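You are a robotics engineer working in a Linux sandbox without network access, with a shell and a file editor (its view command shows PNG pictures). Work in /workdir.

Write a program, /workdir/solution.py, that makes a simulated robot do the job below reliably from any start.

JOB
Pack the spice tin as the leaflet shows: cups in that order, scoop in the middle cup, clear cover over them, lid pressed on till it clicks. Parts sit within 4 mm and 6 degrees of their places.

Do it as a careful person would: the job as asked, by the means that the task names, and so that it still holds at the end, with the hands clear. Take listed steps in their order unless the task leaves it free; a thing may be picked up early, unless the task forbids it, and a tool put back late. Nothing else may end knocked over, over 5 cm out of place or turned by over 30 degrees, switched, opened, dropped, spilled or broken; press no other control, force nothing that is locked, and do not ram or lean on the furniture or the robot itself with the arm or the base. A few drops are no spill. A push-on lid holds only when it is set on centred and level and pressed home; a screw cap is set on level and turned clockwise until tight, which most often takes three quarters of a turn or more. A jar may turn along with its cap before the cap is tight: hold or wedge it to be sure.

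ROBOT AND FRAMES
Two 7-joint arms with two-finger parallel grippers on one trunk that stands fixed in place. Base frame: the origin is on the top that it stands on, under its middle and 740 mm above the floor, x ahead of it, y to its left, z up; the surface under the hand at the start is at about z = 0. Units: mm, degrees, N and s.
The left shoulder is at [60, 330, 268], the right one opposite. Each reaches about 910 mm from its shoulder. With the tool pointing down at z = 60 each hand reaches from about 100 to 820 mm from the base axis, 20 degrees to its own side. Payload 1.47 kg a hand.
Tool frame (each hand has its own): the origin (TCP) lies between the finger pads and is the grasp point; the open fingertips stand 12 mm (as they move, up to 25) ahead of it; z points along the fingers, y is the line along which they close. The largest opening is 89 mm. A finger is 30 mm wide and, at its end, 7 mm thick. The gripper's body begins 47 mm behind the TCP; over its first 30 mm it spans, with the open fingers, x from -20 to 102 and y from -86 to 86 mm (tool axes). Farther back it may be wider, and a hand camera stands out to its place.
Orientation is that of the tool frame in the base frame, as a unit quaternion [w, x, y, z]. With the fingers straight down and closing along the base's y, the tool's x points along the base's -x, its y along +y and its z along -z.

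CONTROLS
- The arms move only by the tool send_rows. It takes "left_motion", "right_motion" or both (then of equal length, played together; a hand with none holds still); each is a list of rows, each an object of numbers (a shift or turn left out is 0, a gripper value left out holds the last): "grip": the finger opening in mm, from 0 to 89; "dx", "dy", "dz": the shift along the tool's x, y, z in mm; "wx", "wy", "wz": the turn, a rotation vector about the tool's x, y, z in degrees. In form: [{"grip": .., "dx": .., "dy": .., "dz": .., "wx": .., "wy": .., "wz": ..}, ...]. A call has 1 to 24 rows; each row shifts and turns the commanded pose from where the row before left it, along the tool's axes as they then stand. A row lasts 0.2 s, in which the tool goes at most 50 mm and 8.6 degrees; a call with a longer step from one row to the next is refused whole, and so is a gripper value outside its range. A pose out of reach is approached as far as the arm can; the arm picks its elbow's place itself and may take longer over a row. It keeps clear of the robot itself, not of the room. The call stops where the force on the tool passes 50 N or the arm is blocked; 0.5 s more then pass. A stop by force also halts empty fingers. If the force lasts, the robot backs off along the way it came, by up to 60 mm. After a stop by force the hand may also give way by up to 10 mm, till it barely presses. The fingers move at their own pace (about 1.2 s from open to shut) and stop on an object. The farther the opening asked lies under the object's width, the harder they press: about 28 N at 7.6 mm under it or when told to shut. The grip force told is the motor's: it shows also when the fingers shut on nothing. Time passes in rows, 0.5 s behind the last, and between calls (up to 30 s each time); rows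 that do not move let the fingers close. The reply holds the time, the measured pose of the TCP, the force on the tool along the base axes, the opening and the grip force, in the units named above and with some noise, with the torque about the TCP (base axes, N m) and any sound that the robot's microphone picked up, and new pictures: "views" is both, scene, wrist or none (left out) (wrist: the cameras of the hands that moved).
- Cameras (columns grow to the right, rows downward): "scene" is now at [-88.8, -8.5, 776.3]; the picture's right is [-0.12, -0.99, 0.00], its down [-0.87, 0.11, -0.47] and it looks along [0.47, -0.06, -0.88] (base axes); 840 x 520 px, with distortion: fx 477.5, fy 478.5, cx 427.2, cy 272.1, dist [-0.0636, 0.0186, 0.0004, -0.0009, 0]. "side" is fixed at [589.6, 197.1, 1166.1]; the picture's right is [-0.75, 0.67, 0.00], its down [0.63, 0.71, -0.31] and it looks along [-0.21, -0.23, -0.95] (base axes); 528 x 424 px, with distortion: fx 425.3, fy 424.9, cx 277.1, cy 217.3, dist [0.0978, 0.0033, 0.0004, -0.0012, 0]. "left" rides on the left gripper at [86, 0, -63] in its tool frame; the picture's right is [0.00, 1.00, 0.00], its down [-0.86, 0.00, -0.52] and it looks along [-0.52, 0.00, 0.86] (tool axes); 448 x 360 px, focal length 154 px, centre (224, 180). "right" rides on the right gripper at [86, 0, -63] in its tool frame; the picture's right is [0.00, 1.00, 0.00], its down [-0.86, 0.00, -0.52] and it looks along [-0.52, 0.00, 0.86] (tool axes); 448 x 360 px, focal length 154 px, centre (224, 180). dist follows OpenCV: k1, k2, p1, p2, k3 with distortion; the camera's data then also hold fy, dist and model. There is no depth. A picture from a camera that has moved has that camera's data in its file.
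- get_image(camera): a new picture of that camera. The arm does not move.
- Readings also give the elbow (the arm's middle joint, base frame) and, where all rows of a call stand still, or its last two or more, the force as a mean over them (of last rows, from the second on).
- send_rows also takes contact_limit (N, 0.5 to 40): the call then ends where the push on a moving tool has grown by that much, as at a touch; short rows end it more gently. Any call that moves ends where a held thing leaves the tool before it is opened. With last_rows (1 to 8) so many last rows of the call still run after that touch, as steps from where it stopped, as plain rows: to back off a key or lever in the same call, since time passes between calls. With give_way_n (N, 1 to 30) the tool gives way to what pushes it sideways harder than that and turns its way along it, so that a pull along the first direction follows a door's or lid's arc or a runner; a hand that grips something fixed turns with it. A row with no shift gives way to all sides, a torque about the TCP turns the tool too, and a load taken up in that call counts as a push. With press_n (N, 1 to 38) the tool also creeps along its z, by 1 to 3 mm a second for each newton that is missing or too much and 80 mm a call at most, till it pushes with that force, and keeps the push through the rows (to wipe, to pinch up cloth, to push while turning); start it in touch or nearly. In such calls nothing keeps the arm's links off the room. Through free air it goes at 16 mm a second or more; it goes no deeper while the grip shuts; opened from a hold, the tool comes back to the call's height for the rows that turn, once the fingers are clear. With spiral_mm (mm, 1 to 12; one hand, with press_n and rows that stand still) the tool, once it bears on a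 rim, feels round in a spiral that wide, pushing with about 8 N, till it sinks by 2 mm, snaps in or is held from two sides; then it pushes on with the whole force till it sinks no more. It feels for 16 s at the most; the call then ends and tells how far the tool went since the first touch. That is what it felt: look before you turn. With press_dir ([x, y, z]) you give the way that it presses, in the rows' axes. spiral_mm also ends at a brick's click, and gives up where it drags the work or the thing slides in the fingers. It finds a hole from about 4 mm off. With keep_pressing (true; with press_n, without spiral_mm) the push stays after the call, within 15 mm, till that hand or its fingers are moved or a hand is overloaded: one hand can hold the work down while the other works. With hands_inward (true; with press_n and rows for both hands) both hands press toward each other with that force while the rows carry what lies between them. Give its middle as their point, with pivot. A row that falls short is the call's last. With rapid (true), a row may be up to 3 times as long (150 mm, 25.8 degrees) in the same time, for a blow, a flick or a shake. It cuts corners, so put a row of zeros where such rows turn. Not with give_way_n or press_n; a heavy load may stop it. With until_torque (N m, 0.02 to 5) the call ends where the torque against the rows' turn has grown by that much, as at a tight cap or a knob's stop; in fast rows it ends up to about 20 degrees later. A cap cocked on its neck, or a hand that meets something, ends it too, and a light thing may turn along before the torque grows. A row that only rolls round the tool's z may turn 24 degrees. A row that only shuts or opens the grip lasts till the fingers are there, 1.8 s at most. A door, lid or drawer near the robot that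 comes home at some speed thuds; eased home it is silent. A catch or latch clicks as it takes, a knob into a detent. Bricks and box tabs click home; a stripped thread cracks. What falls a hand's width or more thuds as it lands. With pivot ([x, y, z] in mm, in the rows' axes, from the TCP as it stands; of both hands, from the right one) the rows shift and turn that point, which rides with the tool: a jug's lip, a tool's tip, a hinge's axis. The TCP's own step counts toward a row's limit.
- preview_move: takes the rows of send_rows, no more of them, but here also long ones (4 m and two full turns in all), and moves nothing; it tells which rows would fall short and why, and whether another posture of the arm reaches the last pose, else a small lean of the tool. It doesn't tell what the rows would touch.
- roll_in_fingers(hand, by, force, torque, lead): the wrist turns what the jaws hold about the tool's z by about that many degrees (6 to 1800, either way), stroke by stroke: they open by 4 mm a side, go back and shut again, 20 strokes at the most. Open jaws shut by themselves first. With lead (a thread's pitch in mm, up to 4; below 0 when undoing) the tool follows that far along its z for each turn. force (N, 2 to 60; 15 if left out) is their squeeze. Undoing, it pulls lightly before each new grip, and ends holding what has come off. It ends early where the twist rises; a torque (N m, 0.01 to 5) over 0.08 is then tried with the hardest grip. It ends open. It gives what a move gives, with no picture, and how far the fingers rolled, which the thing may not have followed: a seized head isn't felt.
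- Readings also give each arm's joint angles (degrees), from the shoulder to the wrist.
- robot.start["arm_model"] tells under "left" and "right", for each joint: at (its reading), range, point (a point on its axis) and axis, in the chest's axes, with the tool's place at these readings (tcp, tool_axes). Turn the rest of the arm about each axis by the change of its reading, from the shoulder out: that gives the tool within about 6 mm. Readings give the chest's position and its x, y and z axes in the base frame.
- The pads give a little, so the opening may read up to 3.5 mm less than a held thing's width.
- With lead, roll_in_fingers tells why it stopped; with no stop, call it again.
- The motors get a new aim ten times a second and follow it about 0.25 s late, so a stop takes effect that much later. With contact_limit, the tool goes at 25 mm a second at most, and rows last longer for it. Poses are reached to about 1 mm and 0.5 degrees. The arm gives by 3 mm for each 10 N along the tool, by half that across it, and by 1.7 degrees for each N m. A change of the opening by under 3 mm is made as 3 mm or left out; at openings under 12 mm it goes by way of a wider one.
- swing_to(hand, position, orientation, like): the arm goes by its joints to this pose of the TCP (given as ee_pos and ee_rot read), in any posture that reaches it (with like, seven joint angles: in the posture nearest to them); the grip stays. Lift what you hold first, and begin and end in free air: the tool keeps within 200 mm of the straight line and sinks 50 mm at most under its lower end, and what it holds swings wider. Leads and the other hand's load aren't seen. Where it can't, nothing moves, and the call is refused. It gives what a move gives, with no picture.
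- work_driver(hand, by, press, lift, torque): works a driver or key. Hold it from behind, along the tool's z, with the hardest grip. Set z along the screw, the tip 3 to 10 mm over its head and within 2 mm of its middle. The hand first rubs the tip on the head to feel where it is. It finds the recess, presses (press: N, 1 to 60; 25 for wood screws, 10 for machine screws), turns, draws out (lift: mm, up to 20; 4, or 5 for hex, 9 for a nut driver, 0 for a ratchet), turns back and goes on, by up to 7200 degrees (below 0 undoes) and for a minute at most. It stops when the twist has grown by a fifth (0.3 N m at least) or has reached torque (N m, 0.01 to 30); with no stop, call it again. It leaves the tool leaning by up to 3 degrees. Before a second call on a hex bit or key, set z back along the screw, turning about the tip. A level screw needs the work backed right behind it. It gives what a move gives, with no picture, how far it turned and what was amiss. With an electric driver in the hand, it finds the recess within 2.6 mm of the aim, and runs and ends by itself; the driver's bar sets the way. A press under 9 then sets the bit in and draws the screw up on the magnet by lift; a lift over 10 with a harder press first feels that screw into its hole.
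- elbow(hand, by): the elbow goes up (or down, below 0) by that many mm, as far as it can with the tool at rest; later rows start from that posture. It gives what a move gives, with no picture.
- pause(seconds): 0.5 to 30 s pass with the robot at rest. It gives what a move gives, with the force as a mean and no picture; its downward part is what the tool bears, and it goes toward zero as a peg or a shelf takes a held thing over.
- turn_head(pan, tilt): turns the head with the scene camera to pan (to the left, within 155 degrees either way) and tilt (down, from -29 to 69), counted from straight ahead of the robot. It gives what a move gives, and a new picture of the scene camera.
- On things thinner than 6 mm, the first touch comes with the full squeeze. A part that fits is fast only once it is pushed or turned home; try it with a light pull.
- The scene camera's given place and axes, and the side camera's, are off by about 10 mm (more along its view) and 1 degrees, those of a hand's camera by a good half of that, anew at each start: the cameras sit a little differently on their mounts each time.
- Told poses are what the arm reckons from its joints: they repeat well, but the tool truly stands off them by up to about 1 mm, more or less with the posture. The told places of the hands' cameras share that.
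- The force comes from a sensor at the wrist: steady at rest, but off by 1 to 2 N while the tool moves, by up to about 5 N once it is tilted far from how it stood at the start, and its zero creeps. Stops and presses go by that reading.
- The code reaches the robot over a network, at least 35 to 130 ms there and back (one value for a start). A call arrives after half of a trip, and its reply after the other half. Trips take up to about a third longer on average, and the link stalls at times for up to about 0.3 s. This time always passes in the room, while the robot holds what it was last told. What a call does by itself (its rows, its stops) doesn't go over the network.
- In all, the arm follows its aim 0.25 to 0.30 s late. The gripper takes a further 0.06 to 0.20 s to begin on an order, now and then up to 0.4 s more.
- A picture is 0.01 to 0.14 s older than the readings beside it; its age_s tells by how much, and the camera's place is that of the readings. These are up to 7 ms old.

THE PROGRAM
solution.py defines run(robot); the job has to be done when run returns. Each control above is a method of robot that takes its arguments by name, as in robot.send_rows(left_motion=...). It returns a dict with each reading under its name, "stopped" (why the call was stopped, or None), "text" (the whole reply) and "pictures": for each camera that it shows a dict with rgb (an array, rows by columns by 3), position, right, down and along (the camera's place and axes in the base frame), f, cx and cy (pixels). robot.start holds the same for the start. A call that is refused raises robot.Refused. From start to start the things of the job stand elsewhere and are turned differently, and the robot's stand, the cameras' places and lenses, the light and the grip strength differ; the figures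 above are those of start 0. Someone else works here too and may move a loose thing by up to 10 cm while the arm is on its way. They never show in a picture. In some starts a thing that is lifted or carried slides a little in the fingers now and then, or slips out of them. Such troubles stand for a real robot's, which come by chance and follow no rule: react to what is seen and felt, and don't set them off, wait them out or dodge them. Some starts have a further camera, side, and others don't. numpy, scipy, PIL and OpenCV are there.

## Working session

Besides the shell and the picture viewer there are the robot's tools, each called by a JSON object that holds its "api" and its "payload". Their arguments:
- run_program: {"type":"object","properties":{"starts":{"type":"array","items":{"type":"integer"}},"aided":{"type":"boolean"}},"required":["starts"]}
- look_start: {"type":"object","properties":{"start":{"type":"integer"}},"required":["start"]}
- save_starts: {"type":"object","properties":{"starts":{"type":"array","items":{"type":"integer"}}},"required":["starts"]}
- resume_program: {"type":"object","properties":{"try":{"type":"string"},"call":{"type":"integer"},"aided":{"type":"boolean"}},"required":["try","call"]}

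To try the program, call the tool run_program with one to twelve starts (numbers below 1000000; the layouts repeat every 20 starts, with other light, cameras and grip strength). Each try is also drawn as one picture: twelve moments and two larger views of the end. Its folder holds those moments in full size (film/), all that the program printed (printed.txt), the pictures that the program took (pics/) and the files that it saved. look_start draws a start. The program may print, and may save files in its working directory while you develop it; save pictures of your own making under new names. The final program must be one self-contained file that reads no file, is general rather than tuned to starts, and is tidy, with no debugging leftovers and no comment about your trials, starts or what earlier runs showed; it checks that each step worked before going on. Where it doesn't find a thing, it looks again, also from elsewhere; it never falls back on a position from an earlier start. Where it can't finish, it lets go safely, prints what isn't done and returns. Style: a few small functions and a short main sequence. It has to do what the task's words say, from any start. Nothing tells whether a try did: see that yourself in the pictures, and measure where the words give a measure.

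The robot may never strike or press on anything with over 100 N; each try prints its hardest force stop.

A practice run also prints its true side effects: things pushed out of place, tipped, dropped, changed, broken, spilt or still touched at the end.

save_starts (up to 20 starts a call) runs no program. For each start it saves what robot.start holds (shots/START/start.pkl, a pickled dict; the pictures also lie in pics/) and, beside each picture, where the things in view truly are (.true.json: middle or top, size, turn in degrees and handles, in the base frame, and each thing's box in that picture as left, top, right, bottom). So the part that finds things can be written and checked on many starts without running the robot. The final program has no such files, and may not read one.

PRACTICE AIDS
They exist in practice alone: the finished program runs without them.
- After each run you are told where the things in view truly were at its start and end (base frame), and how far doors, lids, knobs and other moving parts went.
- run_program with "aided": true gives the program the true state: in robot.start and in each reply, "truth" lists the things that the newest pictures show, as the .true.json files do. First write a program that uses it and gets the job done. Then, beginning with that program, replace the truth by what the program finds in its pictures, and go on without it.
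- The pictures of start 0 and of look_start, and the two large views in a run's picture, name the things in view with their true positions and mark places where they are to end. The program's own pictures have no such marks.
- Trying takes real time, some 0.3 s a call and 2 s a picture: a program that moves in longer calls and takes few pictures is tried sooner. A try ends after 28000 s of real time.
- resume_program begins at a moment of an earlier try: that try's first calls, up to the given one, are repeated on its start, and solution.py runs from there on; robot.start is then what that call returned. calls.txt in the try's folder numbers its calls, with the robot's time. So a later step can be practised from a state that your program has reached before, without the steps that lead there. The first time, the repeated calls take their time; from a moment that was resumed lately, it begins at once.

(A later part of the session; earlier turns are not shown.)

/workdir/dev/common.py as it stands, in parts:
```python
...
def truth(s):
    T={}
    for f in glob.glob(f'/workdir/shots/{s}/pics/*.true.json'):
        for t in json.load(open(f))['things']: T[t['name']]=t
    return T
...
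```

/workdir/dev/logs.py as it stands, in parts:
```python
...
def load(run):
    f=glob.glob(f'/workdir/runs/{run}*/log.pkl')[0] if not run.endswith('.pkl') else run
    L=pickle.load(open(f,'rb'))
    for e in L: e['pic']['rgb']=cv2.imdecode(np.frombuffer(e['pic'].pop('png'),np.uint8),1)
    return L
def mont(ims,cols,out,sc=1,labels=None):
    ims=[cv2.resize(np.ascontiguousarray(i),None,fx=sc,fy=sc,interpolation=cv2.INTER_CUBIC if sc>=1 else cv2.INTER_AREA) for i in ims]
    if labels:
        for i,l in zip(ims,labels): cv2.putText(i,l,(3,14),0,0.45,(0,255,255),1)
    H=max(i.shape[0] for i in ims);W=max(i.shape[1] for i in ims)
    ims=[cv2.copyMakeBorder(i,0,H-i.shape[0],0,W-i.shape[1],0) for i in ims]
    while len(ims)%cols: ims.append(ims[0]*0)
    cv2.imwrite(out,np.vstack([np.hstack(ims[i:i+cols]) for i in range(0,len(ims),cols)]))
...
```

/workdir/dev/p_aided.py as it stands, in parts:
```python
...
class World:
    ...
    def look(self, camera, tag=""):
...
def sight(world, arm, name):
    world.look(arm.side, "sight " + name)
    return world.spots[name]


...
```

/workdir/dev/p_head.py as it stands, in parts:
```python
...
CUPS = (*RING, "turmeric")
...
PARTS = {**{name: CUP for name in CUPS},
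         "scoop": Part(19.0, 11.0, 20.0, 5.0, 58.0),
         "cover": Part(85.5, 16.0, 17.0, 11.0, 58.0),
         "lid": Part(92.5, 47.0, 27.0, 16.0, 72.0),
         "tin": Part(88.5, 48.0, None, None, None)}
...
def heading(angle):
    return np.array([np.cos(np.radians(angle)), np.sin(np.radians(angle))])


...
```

View /workdir/view/a.png

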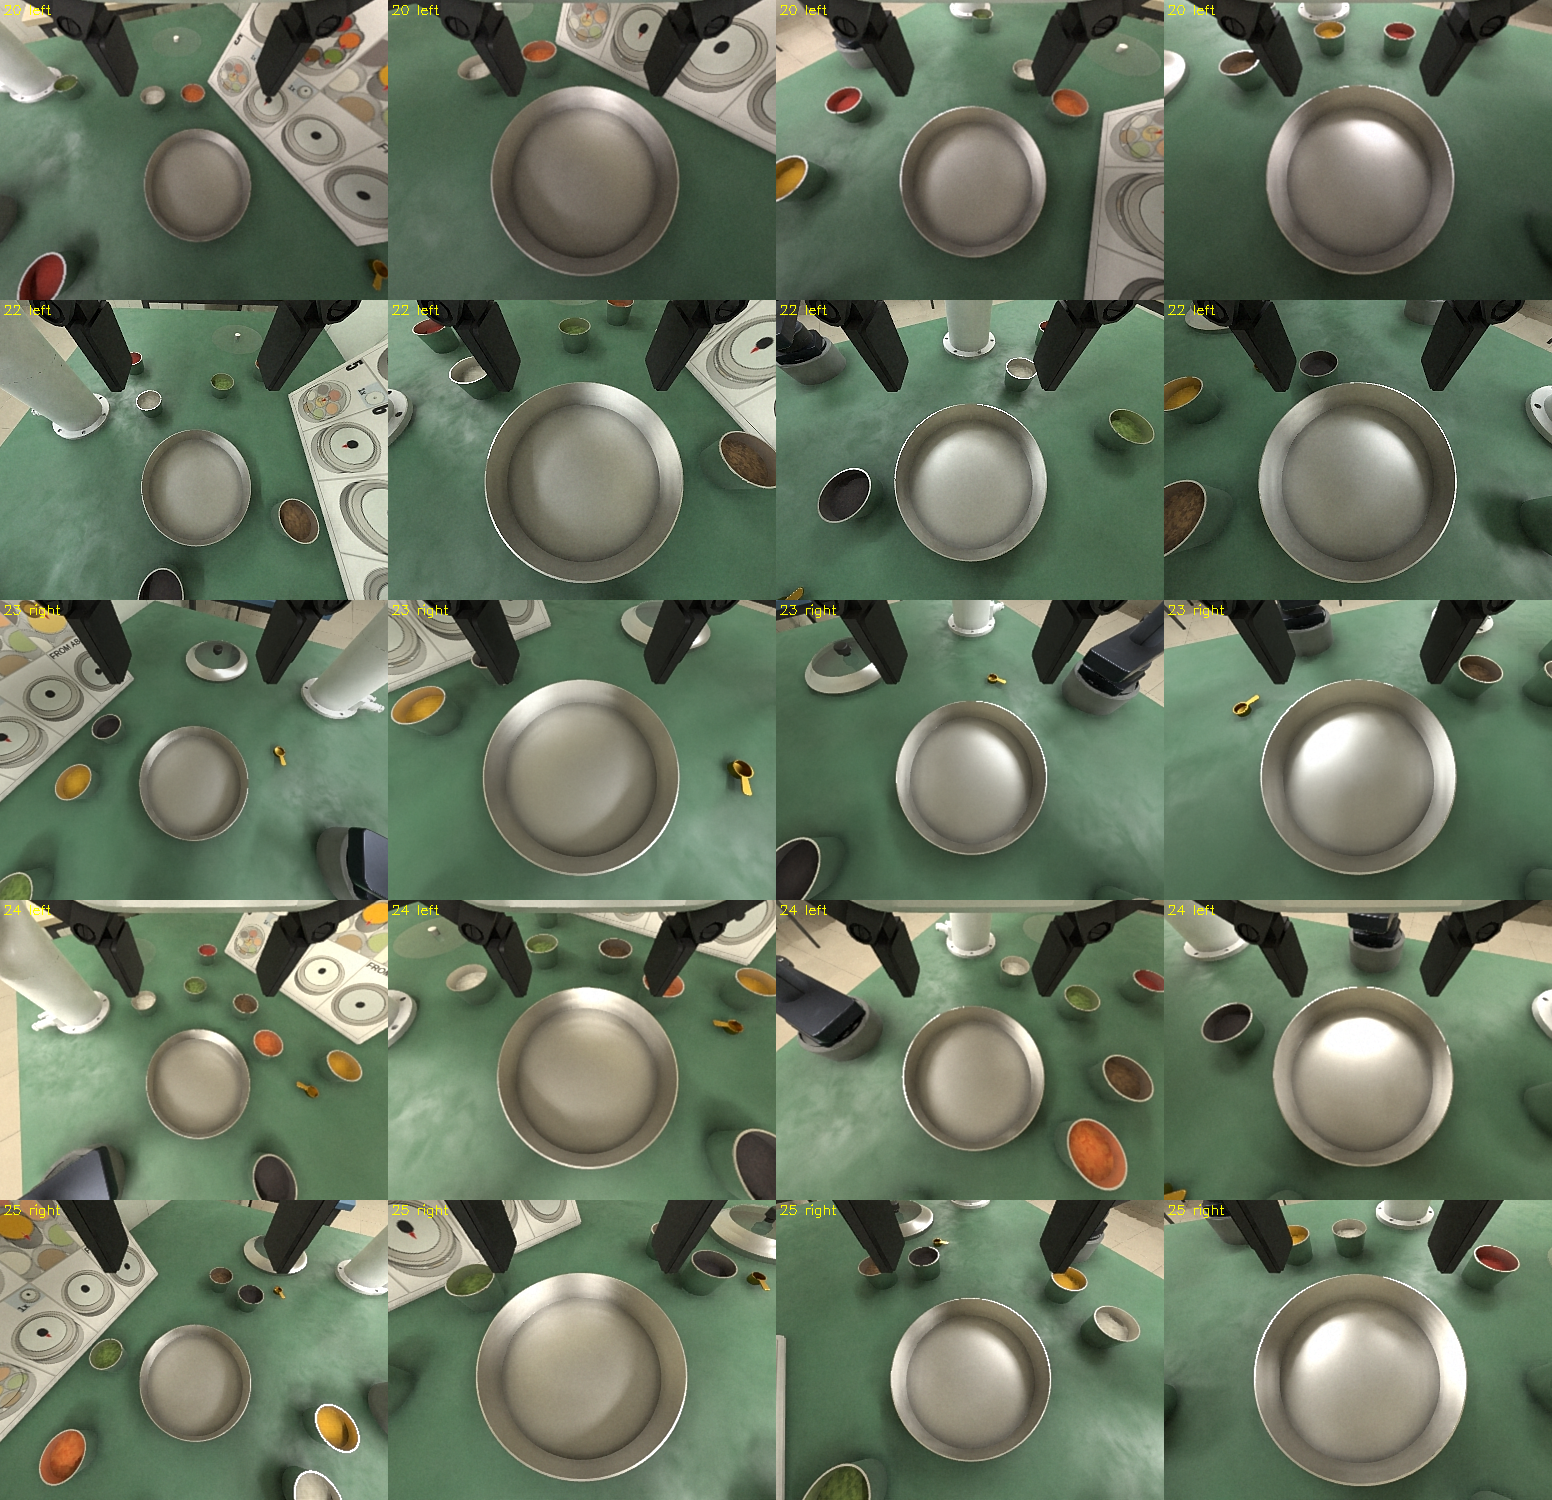

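```bash
cd /workdir; cat > dev/v0.py <<'EOF'
import numpy as np, cv2, sys
from scipy.ndimage import map_coordinates, gaussian_filter1d
from scipy.optimize import least_squares
from scipy.spatial.transform import Rotation
sys.path.insert(0,'/workdir/dev')
from logs import load, mont
np.set_printoptions(suppress=True,precision=2,linewidth=170)
NAMES = {"lentil": "red lentil cup", "fennel": "fennel seed cup", "cumin": "cumin seed cup", "urad": "urad dal cup", "mustard": "mustard seed cup",
         "chilli": "chilli powder cup", "turmeric": "turmeric cup", "scoop": "brass spice scoop", "cover": "clear inner cover", "lid": "spice tin lid", "tin": "round spice tin"}
class View:
    def __init__(s,pic,mount=np.zeros(7)):
        s.pic=pic; s.tone=np.log(pic['rgb'].astype(np.float32)+6); s.place(mount)
    def place(s,m):
        A=np.array([s.pic[k] for k in('right','down','along')]).T
        s.position=s.pic['position']+A@m[:3]; s.axes=A@Rotation.from_rotvec(m[3:6],degrees=True).as_matrix()
        s.f=np.array([s.pic['f'],s.pic.get('fy',s.pic['f'])])*(1+m[6]/100); s.c=np.array([s.pic['cx'],s.pic['cy']]); return s
    def pixels(s,P):
        q=(P-s.position)@s.axes; xy=q[...,:2]/np.maximum(q[...,2:],1e-3)
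        if 'dist' in s.pic:
            r2=np.minimum((xy**2).sum(-1,keepdims=True),4); xy=xy*(1+s.pic['dist'][0]*r2+s.pic['dist'][1]*r2**2)
        return xy*s.f+s.c
    def sample(s,P):
        uv=s.pixels(P).astype(np.float32)
        return cv2.remap(s.tone,uv[...,0],uv[...,1],cv2.INTER_LINEAR,borderValue=[np.nan]*3)
    def onplane(s,uv,z):
        d=np.c_[(uv-s.c)/s.f,np.ones(len(uv))]@s.axes.T
        return s.position+d*((z-s.position[2])/d[:,2])[:,None]
def polar(v,c,R,reach,n=90,step=.25):
    a=np.linspace(0,2*np.pi,n,endpoint=False); D=np.c_[np.cos(a),np.sin(a),0*a]
    off=np.arange(-reach,reach+1e-6,step); P=np.asarray(c,float)+(R+off)[None,:,None]*D[:,None,:]
    return P,v.sample(P)
def trace(v,c,R,reach,kind,sig=1.0):
    P,S=polar(v,c,R,reach+3); k=sig/.25
    if kind=='red': F=-gaussian_filter1d(S[...,0]-S[...,1],k,axis=1,order=1)
    elif kind=='ridge': F=-gaussian_filter1d(S.mean(-1),k,axis=1,order=2)
    elif kind=='step': F=-gaussian_filter1d(S[...,0],k,axis=1,order=1)
    F=F[:,12:-12];P=P[:,12:-12]
    ok=np.isfinite(F).all(1); i=np.nan_to_num(F).argmax(1)
    ok&=(i>0)&(i<F.shape[1]-1)
    return v.pixels(P[np.arange(len(i)),i][ok])
def calibrate(views,tin,kind,R,freef=False,freeR=False):
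    x=np.r_[np.zeros(7),tin,0]
    for reach,kd in((25,'red'),(8,'red'),(3,kind),(2,kind)):
        uv=[trace(v.place(x[:7]),[*x[7:9],48],R+x[9],reach,kd) for v in views]
        def res(x):
            r=[np.linalg.norm(v.place(x[:7]).onplane(p,48)[:,:2]-x[7:9],axis=1)-R-x[9] for v,p in zip(views,uv)]
            return np.r_[np.concatenate(r),x[:3]/30,x[3:6]/3,x[6]*(0.01 if freef else 100),x[9]*(0.01 if freeR else 100)]
        o=least_squares(res,x,loss='soft_l1' if reach>3 else 'cauchy',f_scale=reach/8); x=o.x
    return x,np.median(np.abs(o.fun[:-8]))
if __name__=='__main__':
  for s in range(20,30):
    L=load('012_start%d'%s)
    for cam in('left','right'):
        E=[e for e in L if e['tag']=='calib' and e['cam']==cam]
        if not E: continue
        t=np.array(E[0]['truth'][NAMES['tin']]['centre'][:2])
        for kind,R,ff,fr in(('red',88.5,0,0),('ridge',88,0,1),('step',88.5,1,1)):
            x,m=calibrate([View(e['pic']) for e in E],t+[6,-8],kind,R,ff,fr)
            print(s,cam[0],'%5s'%kind,x[:7],'tin err',x[7:9]-t,'dR %.2f mad %.2f'%(x[9],m))
EOF
python dev/v0.py
```

```text
20 l   red [ 1.14  6.17 -2.7  -0.41  0.5   0.13  0.  ] tin err [1.05 0.95] dR 0.00 mad 0.24
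20 l ridge [ 1.14  7.73 -2.61 -0.14  0.55 -0.02  0.  ] tin err [0.75 0.81] dR -1.03 mad 0.21
20 l  step [ 1.52 10.07 -4.54  0.56  0.31  0.36  2.44] tin err [0.69 0.83] dR -0.74 mad 0.23
20 r   red [ 6.08  1.53  0.78 -0.29  0.35  0.22  0.  ] tin err [0.9  1.39] dR 0.00 mad 0.24
20 r ridge [ 5.8   2.36  1.09 -0.16  0.42  0.28  0.  ] tin err [0.59 1.35] dR -0.86 mad 0.23
20 r  step [5.85 4.17 0.08 0.38 0.42 0.15 1.8 ] tin err [0.56 1.33] dR -0.84 mad 0.21
21 l   red [-1.63  4.14  3.59  0.01  0.17 -0.    0.  ] tin err [-0.46  0.01] dR 0.00 mad 0.27
21 l ridge [-0.81  5.35  3.94  0.2  -0.08  0.13  0.  ] tin err [-0.72 -0.04] dR -1.10 mad 0.18
21 l  step [-1.    9.23  2.18  1.35  0.04 -0.    3.52] tin err [-0.78 -0.09] dR -1.52 mad 0.19
21 r   red [ 5.15  0.16 -2.01  0.6   0.05 -0.13  0.  ] tin err [-1.95  0.62] dR 0.00 mad 0.23
21 r ridge [ 3.99  0.91 -1.11  0.74  0.33 -0.08  0.  ] tin err [-2.35  0.59] dR -1.15 mad 0.22
21 r  step [ 4.07  1.51 -2.14  0.91  0.3  -0.08  0.68] tin err [-2.38  0.57] dR -0.47 mad 0.22
22 l   red [ 1.62  4.26  3.54 -0.13 -0.19  0.76 -0.  ] tin err [0.29 0.25] dR -0.00 mad 0.22
22 l ridge [ 9.81  4.72  4.7  -0.29 -5.2   9.22  0.  ] tin err [-0.15  0.32] dR -0.85 mad 0.22
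22 l  step [   2.59   57.41   12.19   30.15   -0.81    0.08 2922.82] tin err [-0.74  0.86] dR -84.76 mad 0.13
23 l   red [ 0.77 -0.03 -2.01  0.35  0.29  0.19  0.  ] tin err [-0.48  0.31] dR 0.00 mad 0.21
23 l ridge [ 1.23  0.54 -1.72  0.38  0.23 -0.08 -0.  ] tin err [-0.78  0.24] dR -1.09 mad 0.22
23 l  step [ 1.14  2.36 -3.65  0.9   0.21  0.04  1.88] tin err [-0.83  0.22] dR -0.59 mad 0.21
23 r   red [-5.74  0.57  3.27 -0.1   3.51 -6.11  0.  ] tin err [-0.76  0.3 ] dR 0.00 mad 0.22
23 r ridge [-0.84  1.02  3.52  0.01  0.53 -0.66  0.  ] tin err [-1.02  0.24] dR -0.92 mad 0.23
23 r  step [-1.03  1.83  2.5   0.27  0.65 -0.9   1.05] tin err [-1.07  0.25] dR -0.37 mad 0.17
24 l   red [ 4.13  5.29 -8.27 -0.6   0.08  1.28  0.  ] tin err [-1.02  0.58] dR 0.00 mad 0.25
24 l ridge [ 3.98  6.04 -8.69 -0.57  0.34  0.56  0.  ] tin err [-1.34  0.58] dR -0.81 mad 0.22
24 l  step [ 0.  0. -0. -0. -0. -0.  0.] tin err [-0.66  1.05] dR 0.00 mad nan
24 r   red [ 2.48 -1.07 -6.66 -0.21  0.05 -0.42  0.  ] tin err [-1.07 -0.13] dR 0.00 mad 0.27
24 r ridge [ 2.39  0.27 -7.14 -0.1   0.03 -0.34  0.  ] tin err [-1.23 -0.19] dR -1.07 mad 0.25
24 r  step [  1.87   3.98 -10.78   0.95   0.28  -0.8    3.9 ] tin err [-1.37 -0.2 ] dR -0.81 mad 0.23
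25 l   red [ 4.76 -1.53  1.58 -0.39 -0.09  0.03  0.  ] tin err [ 1.03 -0.28] dR 0.00 mad 0.23
25 l ridge [ 5.44 -0.81  2.24 -0.27 -0.4   0.38  0.  ] tin err [ 0.79 -0.25] dR -1.04 mad 0.20
25 l  step [ 5.07  0.28  0.76  0.03 -0.18  0.05  1.12] tin err [ 0.79 -0.24] dR -0.33 mad 0.20
25 r   red [ 1.11 -5.13 12.42 -0.49  0.2  -0.22  0.  ] tin err [ 1.59 -0.25] dR 0.00 mad 0.24
25 r ridge [ 1.19 -4.26 13.07 -0.36  0.08  0.14  0.  ] tin err [ 1.34 -0.22] dR -1.07 mad 0.22
25 r  step [ 1.29 -3.55 12.05 -0.13  0.05  0.13  0.84] tin err [ 1.33 -0.24] dR -0.39 mad 0.21
26 l   red [-7.36  0.71 -8.23 -0.15  0.74  0.2   0.  ] tin err [1.02 0.34] dR 0.00 mad 0.23
26 l ridge [-6.98  1.81 -8.19  0.01  0.67  0.14  0.  ] tin err [0.81 0.35] dR -0.86 mad 0.24
26 l  step [-7.18  4.82 -9.77  0.86  0.74  0.16  2.86] tin err [0.75 0.33] dR -1.32 mad 0.24
26 r   red [-0.53 -1.18 -6.95  0.22  2.33 -3.45  0.  ] tin err [0.75 0.46] dR 0.00 mad 0.25
26 r ridge [-1.37  0.16 -6.87  0.42  2.68 -3.71 -0.  ] tin err [0.66 0.46] dR -0.95 mad 0.20
26 r  step [-7.05  1.08 -7.81  0.6   5.5  -8.62  0.3 ] tin err [0.52 0.45] dR 0.18 mad 0.19
27 l   red [14.97 -2.9  -5.21 -0.59 -6.98 11.95  0.  ] tin err [ 0.75 -0.9 ] dR 0.00 mad 0.22
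27 l ridge [ 1.43 -2.47 -6.44 -0.25 -0.29  0.57 -0.  ] tin err [ 0.61 -0.85] dR -0.86 mad 0.23
27 l  step [ 1.99 -2.01 -8.37 -0.09 -0.53  0.98  0.92] tin err [ 0.57 -0.89] dR 0.37 mad 0.21
27 r   red [ 2.37 -1.75 -2.27 -0.44  0.55 -0.47  0.  ] tin err [ 1.66 -0.05] dR 0.00 mad 0.24
27 r ridge [ 2.59 -0.08 -2.24 -0.18  0.41 -0.21  0.  ] tin err [ 1.45 -0.05] dR -0.99 mad 0.21
27 r  step [ 2.8   1.34 -4.28  0.25  0.29 -0.11  1.57] tin err [ 1.38 -0.05] dR -0.16 mad 0.23
28 l   red [ 1.68 -4.97 -2.91 -0.17 -1.96  4.09  0.  ] tin err [0.48 0.6 ] dR 0.00 mad 0.22
28 l ridge [ 4.1  -4.7  -2.13 -0.16 -3.18  6.17  0.  ] tin err [0.09 0.55] dR -0.97 mad 0.24
28 l  step [ 6.42 -2.18 -3.57  0.46 -4.4   8.35  2.29] tin err [0.09 0.68] dR -1.19 mad 0.19
28 r   red [-2.9   0.89  2.75 -0.54  0.28  0.54  0.  ] tin err [-0.67  1.04] dR 0.00 mad 0.24
28 r ridge [-3.73  1.58  3.73 -0.42  0.6   0.18  0.  ] tin err [-1.12  0.94] dR -1.20 mad 0.21
28 r  step [-3.59  3.43  2.55  0.13  0.54  0.28  1.76] tin err [-1.09  0.95] dR -1.06 mad 0.22
29 l   red [-4.82 -5.91 -3.32 -0.02  0.04  0.21  0.  ] tin err [-0.7  1.4] dR 0.00 mad 0.23
29 l ridge [-4.78 -5.1  -3.38  0.03  0.18 -0.41  0.  ] tin err [-0.96  1.43] dR -0.87 mad 0.20
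29 l  step [-4.71 -2.98 -5.03  0.63  0.18 -0.45  2.22] tin err [-0.98  1.43] dR -0.86 mad 0.21
29 r   red [-3.46  0.17  2.35 -1.05  0.01 -0.44  0.  ] tin err [-0.57  0.08] dR 0.00 mad 0.24
29 r ridge [-4.13  1.55  2.85 -0.81  0.23 -0.53 -0.  ] tin err [-0.77  0.07] dR -1.19 mad 0.22
29 r  step [ 0. -0.  0.  0.  0. -0. -0.] tin err [-0.86  0.17] dR -0.00 mad nan
numpy/_core/fromnumeric.py:3860: RuntimeWarning: Mean of empty slice.
  return _methods._mean(a, axis=axis, dtype=dtype,
numpy/_core/_methods.py:144: RuntimeWarning: invalid value encountered in scalar divide
  ret = ret.dtype.type(ret / rcount)
```

```bash
cd /workdir
cat > dev/data.py <<'EOF'
"""logged pictures with fitted mounts"""
from v0 import *
import pickle,os,glob
def mounts(L):
    M={}
    for cam in('left','right'):
        E=[e for e in L if e['tag']=='calib' and e['cam']==cam]
        if not E: continue
        t=np.array(E[0]['truth'][NAMES['tin']]['centre'][:2]); views=[View(e['pic']) for e in E]
        x=np.r_[np.zeros(7),t]
        for reach in (25,8,3,2):
            uv=[trace(v.place(x[:7]),[*x[7:9],48],88.5,reach,'red') for v in views]
            def res(x):
                r=[np.linalg.norm(v.place(x[:7]).onplane(p,48)[:,:2]-x[7:9],axis=1)-88.5 for v,p in zip(views,uv)]
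                r=np.concatenate(r); s=reach/8
                return np.r_[np.sign(r)*s*np.sqrt(np.log1p((r/s)**2)),x[:3]/8,x[3:6]/.6,x[6]*100]
            x=least_squares(res,x).x
        M[cam]=x[:7]
    return M
def runs(pat='012_start*'):
    for d in sorted(glob.glob('/workdir/runs/'+pat)):
        L=load(os.path.basename(d)+'/log.pkl' if 0 else d+'/log.pkl')
        f=d+'/mounts.pkl'
        if not os.path.exists(f): pickle.dump(mounts(L),open(f,'wb'))
        M=pickle.load(open(f,'rb')); T={}
        for e in L:
            T.update(e['truth']); e['T']={k:T[v] for k,v in NAMES.items() if v in T}; e['T']['leaflet']=T.get('leaflet')
            e['mount']=M.get(e['cam'],np.zeros(7)); e['run']=os.path.basename(d)
        yield os.path.basename(d),L
EOF
cat > dev/s1.py <<'EOF'
from data import *
import collections
D=collections.defaultdict(list)
def table(v):
    t=v.tone.reshape(-1,3)[::7]; g=t[:,1]-np.maximum(t[:,0],t[:,2]); return np.median(t[g>0.12],axis=0)
for pat in('007*','008*','012*'):
  for r,L in runs(pat):
    for e in L:
        if not(e['tag'].startswith(('sight','check')) or (e['tag']=='survey' and e['cam']=='scene')): continue
        v=View(e['pic'],e['mount']); t0=table(v); D['table',e['cam']=='scene'].append([t0[0]-t0[1],t0[2]-t0[1],t0[1]])
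        for n,t in e['T'].items():
            if n=='leaflet' or NAMES[n] not in e['truth'] or n in('scoop','cover','lid'): continue
            if e['tag'].startswith('sight') and n!=e['tag'].split()[1]: continue
            if e['tag'].startswith('check') and (t['foot_top_z'][0]!=4 or e['tag'].split()[1] in('cover','lid','scoop')): continue
            if e['cam']=='scene':
                b=e['truth'][NAMES[n]]['box']; u,w=(b[0]+b[2])//2,int(b[1]*.55+b[3]*.45); S=v.tone[w-5:w+6,u-5:u+6]
            else:
                g=np.mgrid[-14:15:2,-14:15:2]; S=v.sample(np.stack([g[0]+t['centre'][0],g[1]+t['centre'][1],0*g[0]+t['foot_top_z'][1]],-1))
            m=np.median(S.reshape(-1,3),axis=0)-t0
            if np.isfinite(m).all(): D[n,e['tag'][:5]].append([m[0]-m[1],m[2]-m[1],m[1]])
for k in sorted(D,key=str):
    a=np.array(D[k]); print(k,len(a),'med',np.median(a,0),'p3',np.percentile(a,3,0),'p97',np.percentile(a,97,0))
EOF
cd dev; python s1.py
```

```text
Traceback (most recent call last):
  File "/workdir/dev/s1.py", line 16, in <module>
    b=e['truth'][NAMES[n]]['box']; u,w=(b[0]+b[2])//2,int(b[1]*.55+b[3]*.45); S=v.tone[w-5:w+6,u-5:u+6]
      ~~~~~~~~~~~~~~~~~~~~^^^^^^^
KeyError: 'box'
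```

```bash
cd /workdir/dev; python - <<'EOF'
s=open('s1.py').read()
s=s.replace("b=e['truth'][NAMES[n]]['box']; u,w=(b[0]+b[2])//2,int(b[1]*.55+b[3]*.45); S=v.tone[w-5:w+6,u-5:u+6]","continue")
open('s1.py','w').write(s)
EOF
python s1.py 2>&1 | grep -v Warn
python - <<'EOF'
from v0 import *
import glob,json,collections
D=collections.defaultdict(list)
for s in range(20):
    f=glob.glob(f'/workdir/shots/{s}/pics/*scene.true.json')[0]; im=cv2.imread(f.replace('.true.json','.png'))[:,:,::-1]; tone=np.log(im+6.)
    t=tone.reshape(-1,3)[::7]; g=t[:,1]-np.maximum(t[:,0],t[:,2]); t0=np.median(t[g>0.12],axis=0)
    for th in json.load(open(f))['things']:
        b=th['box']; u,w=(b[0]+b[2])//2,int(b[1]*.55+b[3]*.45)
        if min(b)<0 or u>830 or w>510: continue
        m=np.median(tone[w-4:w+5,u-4:u+5].reshape(-1,3),axis=0)-t0; D[th['name']].append([m[0]-m[1],m[2]-m[1],m[1]])
for k in sorted(D):
    a=np.array(D[k]); print(k,len(a),'med',np.median(a,0),'p20',np.percentile(a,20,0),'p80',np.percentile(a,80,0))
EOF
```

```text
('chilli', 'check') 16 med [ 1.14  0.05 -0.81] p3 [ 1.11  0.01 -0.99] p97 [ 1.18  0.08 -0.66]
('chilli', 'sight') 27 med [ 1.14  0.05 -0.82] p3 [ 1.06 -0.01 -1.07] p97 [ 1.18  0.07 -0.58]
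('cumin', 'check') 40 med [ 0.51 -0.09 -0.51] p3 [ 0.48 -0.12 -0.72] p97 [ 0.53 -0.06 -0.36]
('cumin', 'sight') 22 med [ 0.51 -0.11 -0.56] p3 [ 0.45 -0.14 -0.76] p97 [ 0.52 -0.07 -0.39]
('fennel', 'check') 48 med [ 0.11 -0.38 -0.12] p3 [ 0.07 -0.42 -0.3 ] p97 [ 0.13 -0.34  0.03]
('fennel', 'sight') 26 med [ 0.1  -0.38 -0.17] p3 [ 0.07 -0.43 -0.48] p97 [ 0.16 -0.32 -0.02]
('lentil', 'check') 56 med [ 0.88 -0.38 -0.22] p3 [ 0.86 -0.43 -0.37] p97 [ 0.92 -0.33 -0.11]
('lentil', 'sight') 37 med [ 0.88 -0.4  -0.44] p3 [ 0.84 -0.47 -0.61] p97 [ 0.91 -0.32 -0.22]
('mustard', 'check') 24 med [ 0.35  0.21 -0.92] p3 [ 0.33  0.18 -1.2 ] p97 [ 0.37  0.22 -0.76]
('mustard', 'sight') 27 med [ 0.34  0.19 -0.94] p3 [ 0.3   0.13 -1.09] p97 [ 0.38  0.22 -0.76]
('table', False) 304 med [-0.27 -0.24  4.7 ] p3 [-0.33 -0.31  4.45] p97 [-0.21 -0.2   4.88]
('table', True) 17 med [-0.27 -0.27  4.62] p3 [-0.32 -0.33  4.49] p97 [-0.22 -0.21  4.7 ]
('turmeric', 'check') 8 med [ 0.57 -0.89  0.06] p3 [ 0.56 -0.98 -0.16] p97 [ 0.59 -0.83  0.15]
('turmeric', 'sight') 25 med [ 0.57 -0.84 -0.07] p3 [ 0.53 -0.93 -0.38] p97 [ 0.6  -0.79  0.22]
('urad', 'check') 32 med [0.3  0.12 0.34] p3 [0.27 0.09 0.22] p97 [0.32 0.15 0.48]
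('urad', 'sight') 24 med [0.29 0.1  0.27] p3 [ 0.27  0.07 -0.07] p97 [0.31 0.12 0.41]Traceback (most recent call last):
  File "<stdin>", line 8, in <module>
KeyError: 'box'
```

```bash
cd /workdir/dev; cat > s2.py <<'EOF'
from data import *
def ortho(v,c,z,half,res):
    g=np.arange(-half,half,res); X,Y=np.meshgrid(-g,-g,indexing='ij')
    S=v.sample(np.stack([X+c[0],Y+c[1],0*X+z],-1)); return np.nan_to_num(np.exp(S)-6).clip(0,255).astype(np.uint8)[:,:,::-1]
if __name__=='__main__':
  ims=[];lab=[]
  for r,L in runs('012_start2[35789]'):
    for tag,n,half in (('sight scoop','scoop',35),('held scoop','scoop',35),('check scoop','scoop',35),('sight cover','cover',35),('held cover','cover',35),('check cover','cover',35),('held lid','cover',35),('sight lid','lid',105),('held lid','lid',105)):
        E=[e for e in L if e['tag']==tag]
        if not E: ims.append(np.zeros((200,200,3),np.uint8)); lab.append(''); continue
        e=E[-1]; t=e['T'][n]; z=t['foot_top_z'][1]-(20 if n=='lid' else 0)
        im=ortho(View(e['pic'],e['mount']),t['centre'],z,half,half/100).copy(); cv2.circle(im,(100,100),1,(255,0,0),-1)
        ims.append(im); lab.append(tag)
  mont(ims,9,'../view/a.png',1.0,lab)
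EOF
python s2.py
```

```text
(no output)
```

View /workdir/view/a.png

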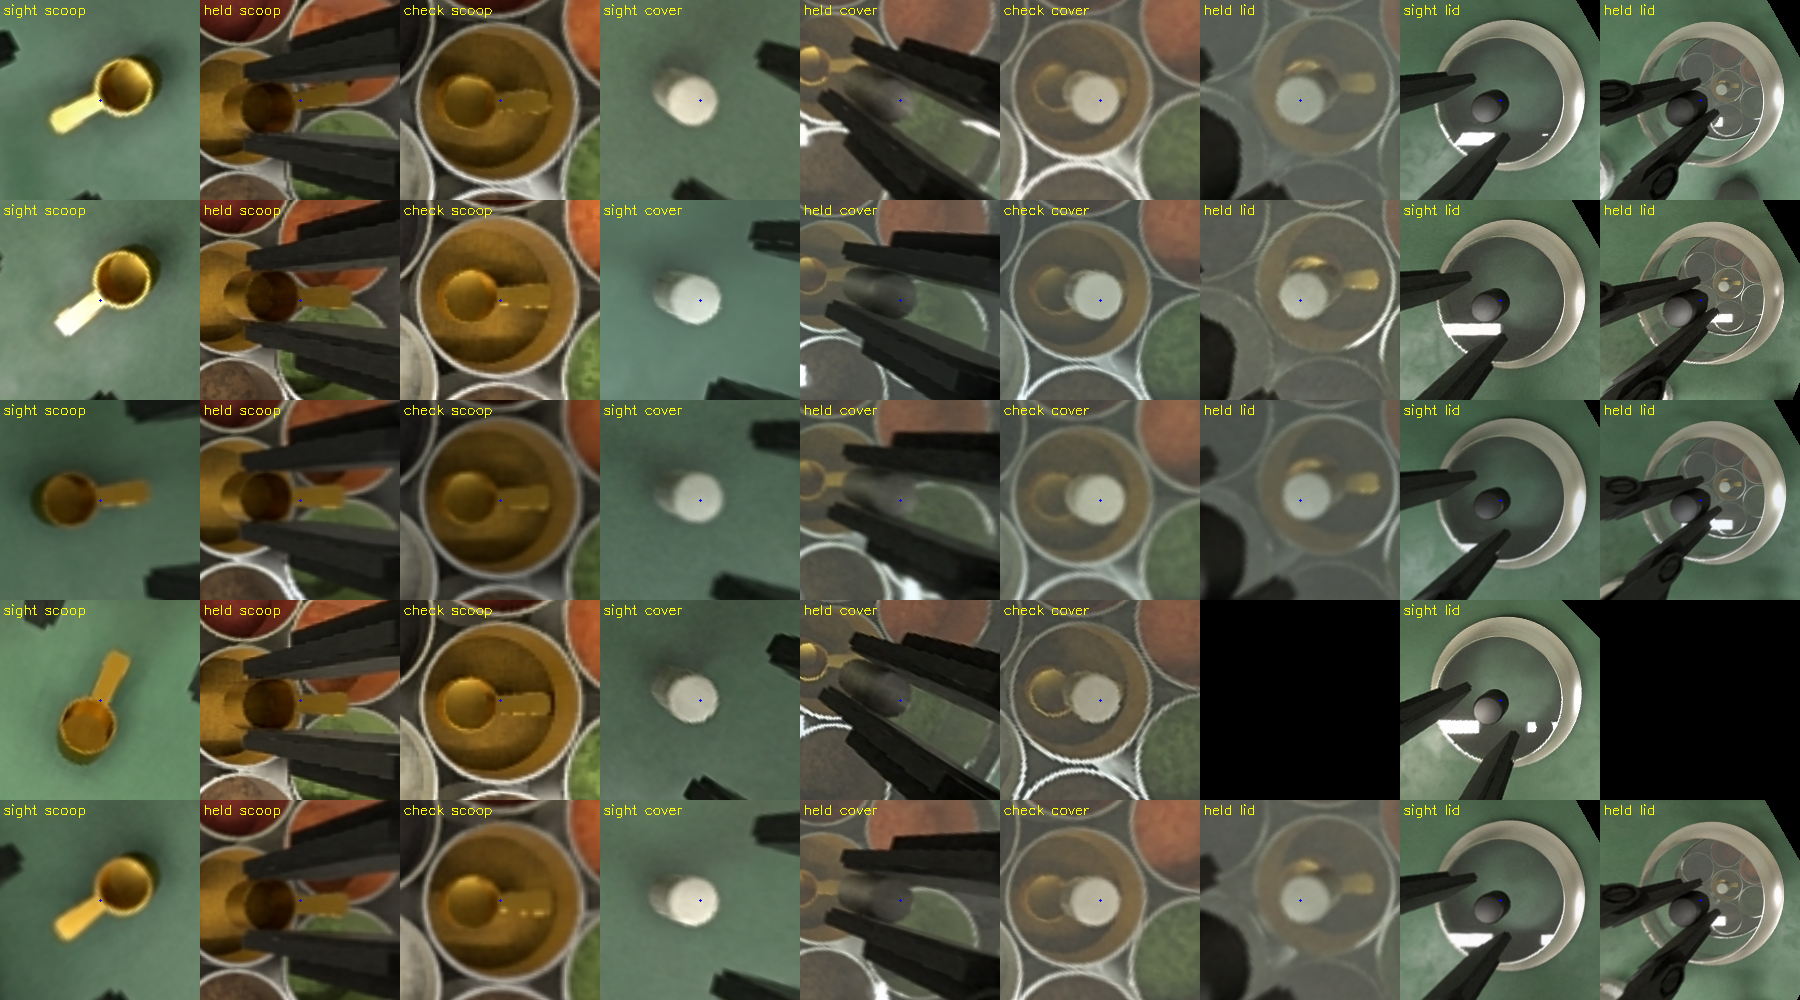

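```bash
cd /workdir/dev; cat > p_see.py <<'EOF'


class View:
    """A picture in logarithmic tones, with the place of its camera."""

    def __init__(self, picture, mount=np.zeros(6)):
        self.picture = picture
        self.tones = np.log(picture["rgb"].astype(np.float32) + 6)
        self.set_mount(mount)
        red, green, blue = np.moveaxis(self.tones, -1, 0)
        shades = np.stack([red - green, blue - green, green], axis=-1)
        table = shades[green - np.maximum(red, blue) > 0.12]
        self.shades = shades - (np.median(table, axis=0) if len(table) else 0)

    def set_mount(self, mount):
        """Correct the told camera by a shift and a turn in its own axes."""
        axes = np.array([self.picture[key] for key in ("right", "down", "along")]).T
        self.position = self.picture["position"] + axes @ mount[:3]
        self.axes = axes @ Rotation.from_rotvec(mount[3:], degrees=True).as_matrix()
        return self

    def sample(self, image, points):
        """The values of an image at rows of points in space; NaN where they are out of sight."""
        p = self.picture
        local = ((points - self.position) @ self.axes).astype(np.float32)
        x, y = (local[..., k] / np.maximum(local[..., 2], 1) for k in (0, 1))
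        square = np.minimum(x * x + y * y, 4)
        stretch = p["f"] * (1 + square * (p["dist"][0] + square * p["dist"][1])) if "dist" in p else p["f"]
        u, v = np.float32(x * stretch + p["cx"]), np.float32(y * stretch + p["cy"])
        return cv2.remap(image, u, v, cv2.INTER_LINEAR, borderValue=[np.nan] * 3)


def ring(radius, z, count=12, x=0.0):
    """Points of a level circle, each with its outward direction."""
    outward = np.c_[heading(np.arange(count) * 360 / count).T, np.zeros(count)]
    return np.hstack([radius * outward + [x, 0, z], outward])


def rings(radii, z, count=12):
    return np.vstack([ring(radius, z, count) for radius in radii])


def bright_line(inner, on, outer):
    return (on - (inner + outer) / 2).mean(axis=-1)


def redder_inside(inner, on, outer):
    return (inner - outer) @ np.float32([1, -1, 0])


def lighter_inside(inner, on, outer):
    return (inner - outer).mean(axis=-1)


def darker_inside(inner, on, outer):
    return (outer - inner).mean(axis=-1)


def unlike_sides(inner, on, outer):
    return np.linalg.norm(inner - outer, axis=-1) / 2


# Shades are red less green, blue less green and green, each counted from the table's.
SHADES = {"lentil": (0.88, -0.39, -0.3), "fennel": (0.11, -0.38, -0.15), "cumin": (0.51, -0.1, -0.55),
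          "urad": (0.3, 0.11, 0.3), "mustard": (0.34, 0.2, -0.95), "chilli": (1.14, 0.05, -0.8),
          "turmeric": (0.57, -0.86, 0.0), "brass": (0.6, -0.75, -0.1), "steel": (0.32, 0.13, 0.3),
          "white": (0.29, 0.14, 0.5), "black": (0.3, 0.2, -0.8), "table": (0.03, 0.02, -0.05)}
SCOOP_EDGE = np.vstack([ring(10, 11, 24, x=-9)[2:-1], [(19, y, 11, 1, 0, 0) for y in (-2, 0, 2)],
                        [(x, s * 3.8, 11, 0, s, 0) for x in np.arange(4, 18, 1.2) for s in (-1, 1)]])

# patches: shades on the thing; around: where bare table shows; edge, contrast, gap: its sharpest outline
Look = namedtuple("Look", "patches around edge contrast gap")
LOOKS = {**{name: Look({name: rings((9, 18), 37)}, ring(38, 40, 24), ring(27.3, 40, 48), bright_line, 2.0) for name in CUPS},
         "scoop": Look({"brass": ring(4, 8)}, rings((17, 24), 8), SCOOP_EDGE, unlike_sides, 1.0),
         "cover": Look({"white": ring(4, 15)}, rings((22, 40, 60), 16), ring(8.7, 16, 24), lighter_inside, 1.0),
         "lid": Look({"black": ring(6, 41), "steel": ring(78, 18, 24)}, ring(112, 18, 24), ring(62, 27, 72), darker_inside, 1.2),
         "tin": Look({"steel": rings((20, 50, 80), 48)}, ring(100, 48, 24), ring(88.5, 48, 90), redder_inside, 1.2)}


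def placed(vectors, spots, shift=True):
    """Vectors given in a thing's own axes, for each of these spots."""
    cos, sin = heading(spots[:, 3:])
    x, y, z = vectors.T[:3]
    turned = np.stack([cos * x - sin * y, sin * x + cos * y, 0 * cos + z], axis=-1)
    return turned + spots[:, None, :3] * shift


def in_batches(score, spots):
    return np.concatenate([score(batch) for batch in np.array_split(spots, len(spots) // 4000 + 1)])


def shade_score(view, patches, spots):
    """From 0 to 1: how well the patches have their shades if the thing is at these spots."""
    total = np.ones(len(spots))
    for shade, points in patches.items():
        likeness = np.exp(-(((view.shades - np.float32(SHADES[shade])) / np.float32([0.18, 0.18, 0.8])) ** 2).sum(axis=-1))
        total *= in_batches(lambda some: np.nan_to_num(view.sample(likeness, placed(points, some))).mean(axis=1), spots)
    return total


def edge_score(view, look, spots):
    """From 0 to 1: how much of the outline shows if the thing is at these spots."""
    def score(some):
        points, outward = placed(look.edge, some), placed(look.edge[:, 3:], some, False)
        contrast = look.contrast(*(view.sample(view.tones, points + k * look.gap * outward) for k in (-1, 0, 1)))
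        contrast = np.nan_to_num(contrast)
        return (contrast / (np.abs(contrast) + 0.15)).mean(axis=1)
    return in_batches(score, spots)


def grid(spot, reach, step):
    """Spots round about this one."""
    axes = [s * np.arange(-(r // s), r // s + 1) for r, s in zip(reach, step)]
    return spot + np.stack(np.meshgrid(*axes), axis=-1).reshape(-1, 4)


def refine(view, look, spot, rise=0.0):
    """The nearby spot at which the outline fits best, and its score; rise lets the height vary."""
    slant = np.append((spot[:3] + look.edge[:, :3].mean(axis=0) - view.position), 0)
    slant /= slant[2]
    turn = 9 if look.edge is SCOOP_EDGE else 0
    for size in (1, 0.35, 0.12):
        offsets = grid(np.zeros(4), (2 * size, 2 * size, rise * size, turn * size), np.array([0.5, 0.5, 1.2, 3]) * size)
        spots = spot + offsets * [1, 1, 0, 1] + offsets[:, 2:3] * slant
        scores = edge_score(view, look, spots)
        spot = spots[scores.argmax()]
    return spot, scores.max()
EOF
cat > vis.py <<'EOF'
import sys; sys.path.insert(0,'/workdir/dev')
import data as _d
from data import runs,load,mont,NAMES
exec(open('/workdir/dev/p_head.py').read()+open('/workdir/dev/p_see.py').read())
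np.set_printoptions(suppress=True,precision=2,linewidth=170)
def tspot(t,name): 
    return np.array([*t['centre'][:2],t['centre'][2]-PARTS[name].height/2,t['yaw'] if name=='scoop' else 0.])
def view(e): return View(e['pic'],e['mount'][:6])
EOF
cat > s3.py <<'EOF'
from vis import *
import collections,time
D=collections.defaultdict(list); t0=time.time(); n=0
for r,L in runs():
    for e in L:
        w=e['tag'].split()
        if len(w)<2 or w[0] not in('sight','held','low','check'): continue
        v=view(e)
        for name in (w[1],'tin')+(('cover',) if e['tag']=='held lid' else ()):
            if name=='tin' and (w[0]=='sight' or w[1]=='lid'): continue
            s=tspot(e['T'][name],name); kind='cup' if name in CUPS else name
            a,sc=refine(v,LOOKS[name],s+[.7,-.7,0,0]); b,sc2=refine(v,LOOKS[name],a,6)
            yaw=Rotation.from_quat(np.roll(e['state'][e['cam']+'_ee_rot'],-1)).as_euler('ZYX',degrees=True)[0]
            loc=lambda d:[d[:2]@heading(yaw),d[:2]@heading(yaw+90),d[2],d[3]]
            D[kind,w[0],w[1] if name!=w[1] and w[1] not in CUPS else ''].append([*loc(a-s),sc,*loc(b-s)[:3],shade_score(v,LOOKS[name].patches,a[None])[0]]); n+=1
print(n,time.time()-t0)
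for k in sorted(D):
    a=np.array(D[k]); print(k,len(a),'\n   mean',a.mean(0),'sd',a.std(0),'min score %.2f shade %.2f'%(a[:,4].min(),a[:,8].min()))
EOF
python s3.py
```

```text
516 18.70670795440674
('cover', 'check', '') 5 
   mean [ 1.17  0.07  0.    0.    0.78  0.16  0.13 -2.26  0.97] sd [0.58 0.84 0.   0.   0.02 0.49 0.85 2.11 0.02] min score 0.75 shade 0.95
('cover', 'held', '') 5 
   mean [-1.28 -0.45  0.    0.    0.44  2.12 -0.94  3.89  0.32] sd [1.66 1.52 0.   0.   0.06 5.08 0.86 4.19 0.13] min score 0.37 shade 0.20
('cover', 'held', 'lid') 4 
   mean [ 1.42  0.02  0.    0.    0.72 -1.77  0.03 -4.82  0.86] sd [0.96 0.54 0.   0.   0.01 0.51 0.59 0.83 0.01] min score 0.71 shade 0.84
('cover', 'sight', '') 12 
   mean [1.78 0.62 0.   0.   0.79 2.03 0.8  0.01 0.95] sd [0.4  0.7  0.   0.   0.02 0.72 0.82 1.73 0.01] min score 0.74 shade 0.94
('cup', 'check', '') 49 
   mean [ 0.53  0.23  0.    0.    0.78  0.2   0.26 -0.8   0.8 ] sd [1.   0.84 0.   0.   0.06 1.   0.85 0.71 0.07] min score 0.63 shade 0.52
('cup', 'held', '') 49 
   mean [ 0.86  0.07  0.    0.    0.64 -0.8   0.2  -1.49  0.67] sd [1.05 0.87 0.   0.   0.11 1.51 0.96 1.03 0.08] min score 0.44 shade 0.44
('cup', 'low', '') 49 
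   mean [ 0.97  0.03  0.    0.    0.66 -0.76  0.25 -1.55  0.65] sd [1.1  0.88 0.   0.   0.1  1.5  1.08 1.   0.09] min score 0.46 shade 0.44
('cup', 'sight', '') 129 
   mean [ 1.    0.45  0.    0.    0.82  0.49  0.46 -0.69  0.75] sd [0.96 0.84 0.   0.   0.05 0.84 0.84 0.64 0.1 ] min score 0.68 shade 0.37
('lid', 'check', '') 3 
   mean [1.7  0.66 0.   0.   0.31 3.21 0.57 6.61 0.75] sd [1.46 2.4  0.   0.   0.04 0.79 0.16 0.4  0.01] min score 0.27 shade 0.74
('lid', 'held', '') 4 
   mean [ 3.05 -0.71  0.    0.    0.3   5.45  0.13  4.08  0.42] sd [1.   2.41 0.   0.   0.03 0.88 0.57 0.6  0.05] min score 0.25 shade 0.35
('lid', 'sight', '') 10 
   mean [ 3.13 -0.86  0.    0.    0.3   5.13  0.58  5.6   0.49] sd [1.23 1.78 0.   0.   0.05 0.73 0.81 1.   0.1 ] min score 0.24 shade 0.31
('scoop', 'check', '') 5 
   mean [ 1.27 -0.3   0.   -3.18  0.69 -0.8  -0.23 -6.17  0.18] sd [0.28 1.09 0.   1.12 0.03 1.43 1.   3.63 0.02] min score 0.65 shade 0.15
('scoop', 'held', '') 5 
   mean [ 1.2  -0.14  0.    0.5   0.73 -4.17  0.08 -5.79  0.13] sd [0.66 1.37 0.   1.31 0.02 2.18 1.1  2.38 0.03] min score 0.70 shade 0.08
('scoop', 'sight', '') 20 
   mean [ 2.18 -0.1   0.    1.81  0.74 -1.35  0.37 -4.63  0.14] sd [0.96 0.87 0.   2.07 0.04 2.4  0.99 3.53 0.05] min score 0.66 shade 0.03
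('tin', 'check', '') 49 
   mean [-0.02  0.04  0.    0.    0.56 -0.06  0.05 -0.11  0.56] sd [0.92 0.75 0.   0.   0.03 0.93 0.75 0.29 0.14] min score 0.52 shade 0.19
('tin', 'check', 'cover') 5 
   mean [ 0.3  -0.12  0.    0.    0.55  0.3  -0.12 -0.02  0.48] sd [0.58 0.97 0.   0.   0.02 0.5  1.01 0.27 0.03] min score 0.52 shade 0.45
('tin', 'check', 'scoop') 5 
   mean [ 0.29  0.03  0.    0.    0.55  0.23  0.05 -0.33  0.25] sd [0.37 1.24 0.   0.   0.02 0.32 1.19 0.35 0.01] min score 0.51 shade 0.24
('tin', 'held', '') 49 
   mean [ 0.08 -0.03  0.    0.    0.39  0.18 -0.05 -0.21  0.5 ] sd [0.98 0.9  0.   0.   0.04 1.09 0.91 0.67 0.14] min score 0.33 shade 0.21
('tin', 'held', 'cover') 5 
   mean [ 0.82 -0.09  0.    0.    0.41  0.8  -0.13 -0.06  0.39] sd [0.55 1.11 0.   0.   0.01 0.53 1.06 0.45 0.02] min score 0.39 shade 0.37
('tin', 'held', 'scoop') 5 
   mean [ 0.55 -0.1   0.    0.    0.48  0.48 -0.12 -0.35  0.16] sd [0.39 1.42 0.   0.   0.03 0.37 1.37 0.45 0.02] min score 0.43 shade 0.14
('tin', 'low', '') 49 
   mean [ 0.16 -0.06  0.    0.    0.37 -0.18 -0.03 -0.43  0.42] sd [1.17 0.95 0.   0.   0.06 1.26 0.93 0.55 0.14] min score 0.25 shade 0.13
```

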